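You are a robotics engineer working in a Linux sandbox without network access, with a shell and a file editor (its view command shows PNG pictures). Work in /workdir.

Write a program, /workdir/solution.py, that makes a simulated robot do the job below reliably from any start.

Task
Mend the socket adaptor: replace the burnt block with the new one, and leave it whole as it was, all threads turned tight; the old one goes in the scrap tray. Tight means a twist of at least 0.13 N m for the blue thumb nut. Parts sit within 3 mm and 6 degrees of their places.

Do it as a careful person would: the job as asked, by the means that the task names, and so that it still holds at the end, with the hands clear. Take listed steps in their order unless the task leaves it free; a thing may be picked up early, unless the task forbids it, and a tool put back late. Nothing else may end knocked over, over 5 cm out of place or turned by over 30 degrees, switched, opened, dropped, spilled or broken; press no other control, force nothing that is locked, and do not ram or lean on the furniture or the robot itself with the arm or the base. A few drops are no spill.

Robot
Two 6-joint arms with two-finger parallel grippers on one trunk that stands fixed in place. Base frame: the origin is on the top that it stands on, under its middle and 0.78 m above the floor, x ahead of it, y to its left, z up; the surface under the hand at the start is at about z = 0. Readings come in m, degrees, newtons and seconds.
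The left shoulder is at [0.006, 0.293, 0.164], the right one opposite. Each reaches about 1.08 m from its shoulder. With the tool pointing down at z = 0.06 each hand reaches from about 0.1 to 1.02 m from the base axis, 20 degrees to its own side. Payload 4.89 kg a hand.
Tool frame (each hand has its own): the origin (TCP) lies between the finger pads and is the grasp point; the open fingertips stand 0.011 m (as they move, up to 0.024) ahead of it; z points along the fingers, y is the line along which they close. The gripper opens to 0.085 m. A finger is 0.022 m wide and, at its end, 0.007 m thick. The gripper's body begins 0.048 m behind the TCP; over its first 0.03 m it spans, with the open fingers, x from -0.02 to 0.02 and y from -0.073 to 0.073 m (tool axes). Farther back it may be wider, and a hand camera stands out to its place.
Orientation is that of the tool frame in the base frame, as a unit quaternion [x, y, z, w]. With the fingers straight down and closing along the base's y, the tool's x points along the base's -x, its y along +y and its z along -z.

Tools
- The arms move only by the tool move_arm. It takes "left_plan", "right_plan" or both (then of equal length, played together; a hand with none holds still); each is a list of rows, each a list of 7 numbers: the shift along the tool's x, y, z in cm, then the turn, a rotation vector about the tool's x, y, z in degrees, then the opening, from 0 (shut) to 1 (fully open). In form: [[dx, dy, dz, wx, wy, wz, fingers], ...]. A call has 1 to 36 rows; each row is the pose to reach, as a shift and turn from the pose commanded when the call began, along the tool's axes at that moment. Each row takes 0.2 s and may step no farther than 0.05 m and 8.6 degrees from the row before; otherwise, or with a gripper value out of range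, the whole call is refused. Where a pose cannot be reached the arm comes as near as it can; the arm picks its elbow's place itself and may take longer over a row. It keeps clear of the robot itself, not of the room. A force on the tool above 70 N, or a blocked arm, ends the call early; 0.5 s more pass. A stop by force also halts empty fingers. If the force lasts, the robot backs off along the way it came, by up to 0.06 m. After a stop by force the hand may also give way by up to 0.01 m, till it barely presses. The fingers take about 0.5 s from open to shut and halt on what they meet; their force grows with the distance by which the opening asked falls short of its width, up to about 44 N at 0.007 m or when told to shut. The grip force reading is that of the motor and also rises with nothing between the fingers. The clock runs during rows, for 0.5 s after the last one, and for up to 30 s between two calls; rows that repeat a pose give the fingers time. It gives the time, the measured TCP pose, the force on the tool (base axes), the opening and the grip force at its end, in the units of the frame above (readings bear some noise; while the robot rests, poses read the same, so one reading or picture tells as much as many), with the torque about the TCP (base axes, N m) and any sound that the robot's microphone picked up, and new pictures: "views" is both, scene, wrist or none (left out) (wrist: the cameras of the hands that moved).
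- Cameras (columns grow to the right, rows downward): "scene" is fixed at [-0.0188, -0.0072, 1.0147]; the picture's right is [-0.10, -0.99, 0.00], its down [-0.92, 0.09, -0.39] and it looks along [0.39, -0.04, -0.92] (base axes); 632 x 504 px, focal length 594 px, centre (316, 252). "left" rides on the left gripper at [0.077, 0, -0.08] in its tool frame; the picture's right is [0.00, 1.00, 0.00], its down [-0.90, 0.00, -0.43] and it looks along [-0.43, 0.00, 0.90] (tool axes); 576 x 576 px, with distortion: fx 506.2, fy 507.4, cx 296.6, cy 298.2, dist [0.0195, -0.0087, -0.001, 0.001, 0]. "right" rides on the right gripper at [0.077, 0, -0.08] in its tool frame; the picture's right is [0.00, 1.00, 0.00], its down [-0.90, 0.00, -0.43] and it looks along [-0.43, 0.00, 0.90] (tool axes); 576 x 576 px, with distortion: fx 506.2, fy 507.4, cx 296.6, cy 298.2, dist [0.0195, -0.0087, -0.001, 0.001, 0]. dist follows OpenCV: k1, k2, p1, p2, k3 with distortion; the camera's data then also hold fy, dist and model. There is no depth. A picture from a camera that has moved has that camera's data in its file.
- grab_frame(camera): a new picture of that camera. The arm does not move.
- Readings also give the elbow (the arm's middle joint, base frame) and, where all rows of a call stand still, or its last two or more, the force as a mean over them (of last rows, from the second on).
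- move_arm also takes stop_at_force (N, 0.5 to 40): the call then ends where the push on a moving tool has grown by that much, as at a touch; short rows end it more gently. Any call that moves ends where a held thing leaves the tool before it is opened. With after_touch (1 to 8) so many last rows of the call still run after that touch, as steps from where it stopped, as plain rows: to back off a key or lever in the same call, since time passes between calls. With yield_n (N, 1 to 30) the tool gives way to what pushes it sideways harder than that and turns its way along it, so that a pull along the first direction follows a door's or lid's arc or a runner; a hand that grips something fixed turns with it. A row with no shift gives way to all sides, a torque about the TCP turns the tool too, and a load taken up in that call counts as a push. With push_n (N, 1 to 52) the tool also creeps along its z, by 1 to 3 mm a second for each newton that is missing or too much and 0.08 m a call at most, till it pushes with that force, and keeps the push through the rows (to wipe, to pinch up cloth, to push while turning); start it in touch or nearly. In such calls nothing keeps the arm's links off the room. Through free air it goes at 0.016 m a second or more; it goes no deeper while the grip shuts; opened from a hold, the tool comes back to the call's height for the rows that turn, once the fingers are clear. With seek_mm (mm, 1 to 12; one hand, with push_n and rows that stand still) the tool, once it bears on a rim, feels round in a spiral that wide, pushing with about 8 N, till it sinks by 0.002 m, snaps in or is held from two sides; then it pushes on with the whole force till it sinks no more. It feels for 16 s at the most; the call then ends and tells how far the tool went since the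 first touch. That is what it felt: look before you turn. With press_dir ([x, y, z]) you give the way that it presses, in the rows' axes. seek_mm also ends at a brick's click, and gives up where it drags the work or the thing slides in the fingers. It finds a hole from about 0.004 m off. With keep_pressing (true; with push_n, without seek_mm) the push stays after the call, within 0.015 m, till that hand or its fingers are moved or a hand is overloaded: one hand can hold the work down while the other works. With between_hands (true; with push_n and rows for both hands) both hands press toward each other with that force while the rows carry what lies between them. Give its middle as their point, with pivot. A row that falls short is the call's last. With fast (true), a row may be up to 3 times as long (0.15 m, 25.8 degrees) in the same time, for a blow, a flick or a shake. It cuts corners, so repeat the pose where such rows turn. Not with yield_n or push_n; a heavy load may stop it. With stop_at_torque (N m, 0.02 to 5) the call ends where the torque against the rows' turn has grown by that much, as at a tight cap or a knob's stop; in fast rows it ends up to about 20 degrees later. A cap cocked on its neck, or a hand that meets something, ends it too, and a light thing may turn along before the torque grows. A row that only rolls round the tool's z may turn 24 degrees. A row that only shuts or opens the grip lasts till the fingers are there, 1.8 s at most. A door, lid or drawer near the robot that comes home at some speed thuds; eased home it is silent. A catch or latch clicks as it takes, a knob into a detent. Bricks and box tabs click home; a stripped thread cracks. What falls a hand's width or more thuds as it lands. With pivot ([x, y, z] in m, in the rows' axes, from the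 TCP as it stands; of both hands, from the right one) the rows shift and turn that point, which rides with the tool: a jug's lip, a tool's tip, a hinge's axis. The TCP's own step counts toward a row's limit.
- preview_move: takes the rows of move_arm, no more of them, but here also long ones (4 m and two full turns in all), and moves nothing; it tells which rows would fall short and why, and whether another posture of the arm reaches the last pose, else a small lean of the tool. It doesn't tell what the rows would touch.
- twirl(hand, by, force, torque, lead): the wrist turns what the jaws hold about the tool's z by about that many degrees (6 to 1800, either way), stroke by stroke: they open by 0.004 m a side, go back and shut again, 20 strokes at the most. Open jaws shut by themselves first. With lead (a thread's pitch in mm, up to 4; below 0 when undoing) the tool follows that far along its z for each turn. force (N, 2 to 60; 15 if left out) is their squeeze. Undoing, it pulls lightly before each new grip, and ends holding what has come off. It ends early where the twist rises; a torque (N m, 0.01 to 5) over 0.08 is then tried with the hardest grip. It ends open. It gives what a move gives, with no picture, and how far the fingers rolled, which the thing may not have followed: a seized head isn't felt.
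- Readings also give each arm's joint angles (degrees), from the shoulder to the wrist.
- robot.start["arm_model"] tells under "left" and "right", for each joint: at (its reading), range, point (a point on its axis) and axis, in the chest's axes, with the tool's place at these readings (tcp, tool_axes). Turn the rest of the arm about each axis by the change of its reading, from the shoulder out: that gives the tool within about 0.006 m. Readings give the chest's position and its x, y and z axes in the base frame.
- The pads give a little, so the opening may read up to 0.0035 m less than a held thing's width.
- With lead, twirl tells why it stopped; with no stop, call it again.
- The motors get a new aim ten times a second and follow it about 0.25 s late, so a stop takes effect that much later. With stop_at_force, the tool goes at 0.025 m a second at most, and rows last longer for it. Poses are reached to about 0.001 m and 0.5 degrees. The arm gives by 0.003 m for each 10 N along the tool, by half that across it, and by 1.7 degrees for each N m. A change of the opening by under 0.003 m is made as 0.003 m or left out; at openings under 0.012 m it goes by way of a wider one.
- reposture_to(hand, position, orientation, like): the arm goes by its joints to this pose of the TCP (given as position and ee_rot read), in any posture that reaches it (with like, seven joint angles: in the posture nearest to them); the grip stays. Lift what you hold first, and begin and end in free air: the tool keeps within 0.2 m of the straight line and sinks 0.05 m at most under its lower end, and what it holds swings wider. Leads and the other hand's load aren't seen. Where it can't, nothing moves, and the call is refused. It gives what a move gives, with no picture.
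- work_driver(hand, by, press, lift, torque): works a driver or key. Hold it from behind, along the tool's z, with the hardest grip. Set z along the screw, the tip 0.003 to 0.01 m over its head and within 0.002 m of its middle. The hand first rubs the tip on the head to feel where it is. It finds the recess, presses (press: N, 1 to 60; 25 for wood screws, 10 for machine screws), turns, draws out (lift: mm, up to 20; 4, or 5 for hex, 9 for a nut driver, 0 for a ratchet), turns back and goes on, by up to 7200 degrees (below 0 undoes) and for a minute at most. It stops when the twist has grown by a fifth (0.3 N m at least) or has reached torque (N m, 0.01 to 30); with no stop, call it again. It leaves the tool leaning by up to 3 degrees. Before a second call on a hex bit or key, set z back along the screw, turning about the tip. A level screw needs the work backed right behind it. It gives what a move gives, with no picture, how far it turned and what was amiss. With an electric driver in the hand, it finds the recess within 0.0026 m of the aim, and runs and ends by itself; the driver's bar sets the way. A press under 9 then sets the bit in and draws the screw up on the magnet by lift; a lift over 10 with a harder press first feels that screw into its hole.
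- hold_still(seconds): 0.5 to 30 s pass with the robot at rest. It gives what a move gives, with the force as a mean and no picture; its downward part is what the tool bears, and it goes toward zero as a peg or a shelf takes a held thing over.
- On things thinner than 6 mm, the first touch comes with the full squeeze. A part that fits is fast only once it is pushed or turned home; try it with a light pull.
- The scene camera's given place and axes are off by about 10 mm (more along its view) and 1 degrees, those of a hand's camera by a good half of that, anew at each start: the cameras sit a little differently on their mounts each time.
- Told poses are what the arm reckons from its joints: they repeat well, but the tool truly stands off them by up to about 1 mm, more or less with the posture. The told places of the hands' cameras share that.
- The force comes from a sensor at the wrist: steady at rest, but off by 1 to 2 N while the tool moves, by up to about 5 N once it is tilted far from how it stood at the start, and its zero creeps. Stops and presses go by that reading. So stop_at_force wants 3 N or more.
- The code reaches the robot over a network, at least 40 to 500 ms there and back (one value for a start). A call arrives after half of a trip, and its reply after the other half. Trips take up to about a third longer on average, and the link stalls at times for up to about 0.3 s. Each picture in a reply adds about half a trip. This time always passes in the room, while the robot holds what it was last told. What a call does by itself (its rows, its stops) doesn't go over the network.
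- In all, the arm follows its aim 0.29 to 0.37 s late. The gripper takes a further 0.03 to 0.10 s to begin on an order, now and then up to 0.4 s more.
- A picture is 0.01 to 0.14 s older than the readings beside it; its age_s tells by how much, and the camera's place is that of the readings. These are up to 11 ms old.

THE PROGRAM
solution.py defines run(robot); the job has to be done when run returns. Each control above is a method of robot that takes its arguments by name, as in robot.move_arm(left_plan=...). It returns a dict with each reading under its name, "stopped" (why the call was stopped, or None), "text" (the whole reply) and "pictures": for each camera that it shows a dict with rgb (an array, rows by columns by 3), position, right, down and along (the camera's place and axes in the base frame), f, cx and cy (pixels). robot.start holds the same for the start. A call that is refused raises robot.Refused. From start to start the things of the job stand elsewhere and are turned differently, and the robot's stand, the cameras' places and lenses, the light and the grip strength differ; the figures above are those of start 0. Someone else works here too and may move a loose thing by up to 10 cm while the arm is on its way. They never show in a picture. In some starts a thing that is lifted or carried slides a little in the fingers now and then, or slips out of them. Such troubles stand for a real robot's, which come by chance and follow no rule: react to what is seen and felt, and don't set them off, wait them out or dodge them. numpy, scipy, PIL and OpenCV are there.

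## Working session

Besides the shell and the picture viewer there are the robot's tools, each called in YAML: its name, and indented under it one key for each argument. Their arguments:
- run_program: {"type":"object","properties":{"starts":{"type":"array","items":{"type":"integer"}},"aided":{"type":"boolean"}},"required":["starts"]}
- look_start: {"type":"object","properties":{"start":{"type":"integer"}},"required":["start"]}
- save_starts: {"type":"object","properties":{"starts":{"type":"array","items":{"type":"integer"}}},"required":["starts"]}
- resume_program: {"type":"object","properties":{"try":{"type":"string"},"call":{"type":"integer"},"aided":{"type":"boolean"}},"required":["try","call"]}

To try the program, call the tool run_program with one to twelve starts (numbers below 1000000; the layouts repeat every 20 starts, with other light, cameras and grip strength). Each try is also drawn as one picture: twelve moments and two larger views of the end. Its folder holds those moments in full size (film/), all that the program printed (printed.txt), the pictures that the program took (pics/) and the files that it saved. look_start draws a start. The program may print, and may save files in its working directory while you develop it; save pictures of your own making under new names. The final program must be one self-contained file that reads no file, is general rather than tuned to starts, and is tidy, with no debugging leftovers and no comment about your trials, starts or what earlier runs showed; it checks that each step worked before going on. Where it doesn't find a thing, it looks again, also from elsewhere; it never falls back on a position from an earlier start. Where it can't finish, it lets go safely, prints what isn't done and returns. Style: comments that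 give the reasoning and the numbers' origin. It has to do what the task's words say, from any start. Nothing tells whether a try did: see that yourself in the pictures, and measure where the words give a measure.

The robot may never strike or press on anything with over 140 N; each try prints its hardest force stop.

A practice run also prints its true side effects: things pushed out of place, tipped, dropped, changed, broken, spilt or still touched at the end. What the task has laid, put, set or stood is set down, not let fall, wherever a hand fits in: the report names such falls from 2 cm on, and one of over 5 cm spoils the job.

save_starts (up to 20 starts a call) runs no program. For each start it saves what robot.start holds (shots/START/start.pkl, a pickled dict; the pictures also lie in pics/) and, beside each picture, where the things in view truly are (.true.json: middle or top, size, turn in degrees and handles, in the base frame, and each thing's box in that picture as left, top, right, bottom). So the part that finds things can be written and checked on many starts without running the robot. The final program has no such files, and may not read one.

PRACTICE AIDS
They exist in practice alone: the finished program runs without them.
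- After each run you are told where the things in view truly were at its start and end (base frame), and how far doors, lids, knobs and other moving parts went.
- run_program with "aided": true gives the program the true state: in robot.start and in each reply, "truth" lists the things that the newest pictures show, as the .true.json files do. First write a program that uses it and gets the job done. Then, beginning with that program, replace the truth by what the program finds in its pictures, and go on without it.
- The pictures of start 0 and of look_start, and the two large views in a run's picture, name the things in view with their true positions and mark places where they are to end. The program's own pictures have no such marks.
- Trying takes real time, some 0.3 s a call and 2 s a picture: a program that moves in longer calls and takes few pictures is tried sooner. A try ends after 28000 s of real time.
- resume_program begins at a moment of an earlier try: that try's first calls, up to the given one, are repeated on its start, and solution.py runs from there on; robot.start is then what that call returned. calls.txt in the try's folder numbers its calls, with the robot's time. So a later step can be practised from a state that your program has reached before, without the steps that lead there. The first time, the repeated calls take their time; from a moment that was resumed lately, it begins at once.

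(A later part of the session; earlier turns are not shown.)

```bash
cd /workdir && cp dev/final_v6.py solution.py && md5sum solution.py runs/030_start1025/solution.py && python3 -m py_compile solution.py && grep -nE "open\(|pickle|truth|glob|import os|development|trial|\bruns?\b|\bstarts?\b [0-9]" solution.py; grep -n "print(" solution.py; grep -E "^(import|from) " solution.py; tail -18 solution.py
```

```text
85fe07ad9d253f9711ab7e84a026f165  solution.py
85fe07ad9d253f9711ab7e84a026f165  runs/030_start1025/solution.py
141:# How much a pixel looks like each part, 0 to 1. The ramps run from the most that the wooden board
258:PITCH, THREAD = 0.8 * MM, 5 * MM    # a nut runs 5 mm on its thread; above that the stud is plain
321:        # Only a ridge of the slope that runs the model's way counts; the nearer one is preferred.
1541:def run(robot):
1320:                print('The %s slipped out of the fingers.' % part.shape.name)
1480:            print('A nut was tightened with %.2f N m.' % max(twists))
1550:        print('The adaptor is mended and the burnt block is in the scrap tray.')
1552:        print('Stopped, because %s. Not done: %s.' % (trouble, '; '.join(what for what, _ in todo)))
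from collections import namedtuple
from contextlib import suppress
from functools import partial
from itertools import chain, islice, product
import cv2
import numpy as np
from scipy.optimize import least_squares
from scipy.spatial.transform import Rotation
        with suppress(Trouble, Slipped, self.robot.Refused):
            self.rise(0.3)


def run(robot):
    job, todo = Job(robot), [('the whole job', None)]
    try:
        job.clear_left_arm()
        job.survey()
        todo = job.steps()
        while todo:
            todo[0][1]()
            todo.pop(0)
        print('The adaptor is mended and the burnt block is in the scrap tray.')
    except (Trouble, robot.Refused) as trouble:
        print('Stopped, because %s. Not done: %s.' % (trouble, '; '.join(what for what, _ in todo)))
    finally:
        job.withdraw()
```

```bash
cd /workdir && python3 - <<'E'
import glob,cv2,numpy as np
ims=[]
for r in sorted(glob.glob('/workdir/runs/030_*')):
    f=sorted(glob.glob(r+'/film/*.png'))[-1]; im=cv2.resize(cv2.imread(f),(300,240),interpolation=cv2.INTER_AREA)
    cv2.putText(im,r.split('start')[-1],(4,16),0,0.55,(0,255,255),2); ims.append(im)
cv2.imwrite('/workdir/dev/last_030.png',np.vstack([np.hstack(ims[:5]),np.hstack(ims[5:])]))
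E
```

```text
(no output)
```

View /workdir/dev/last_030.png

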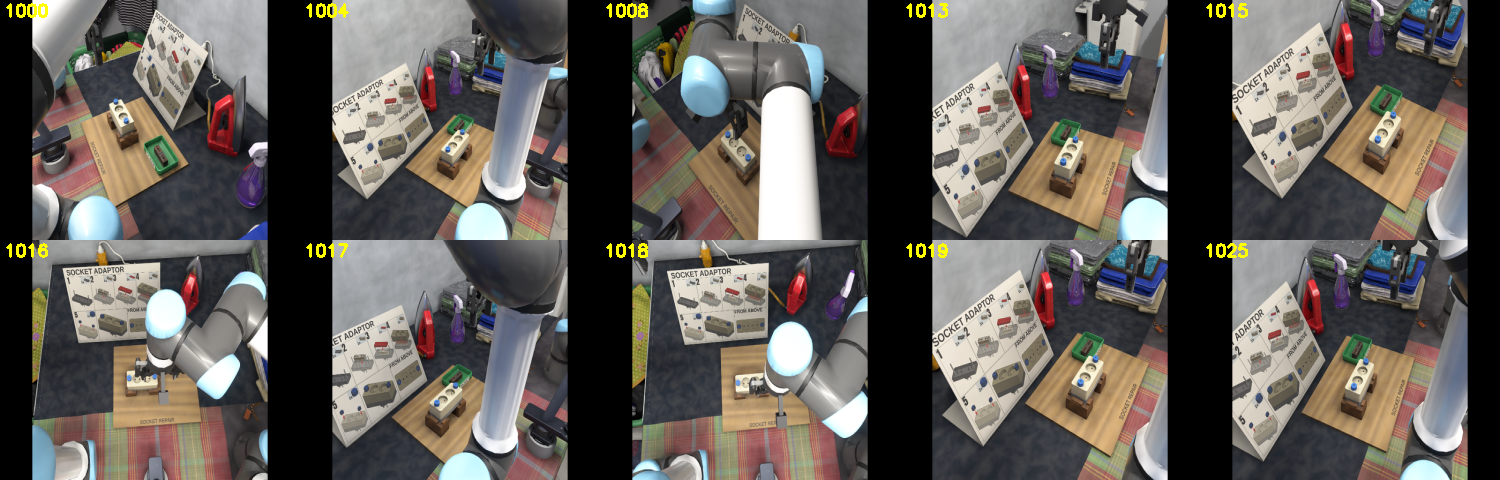

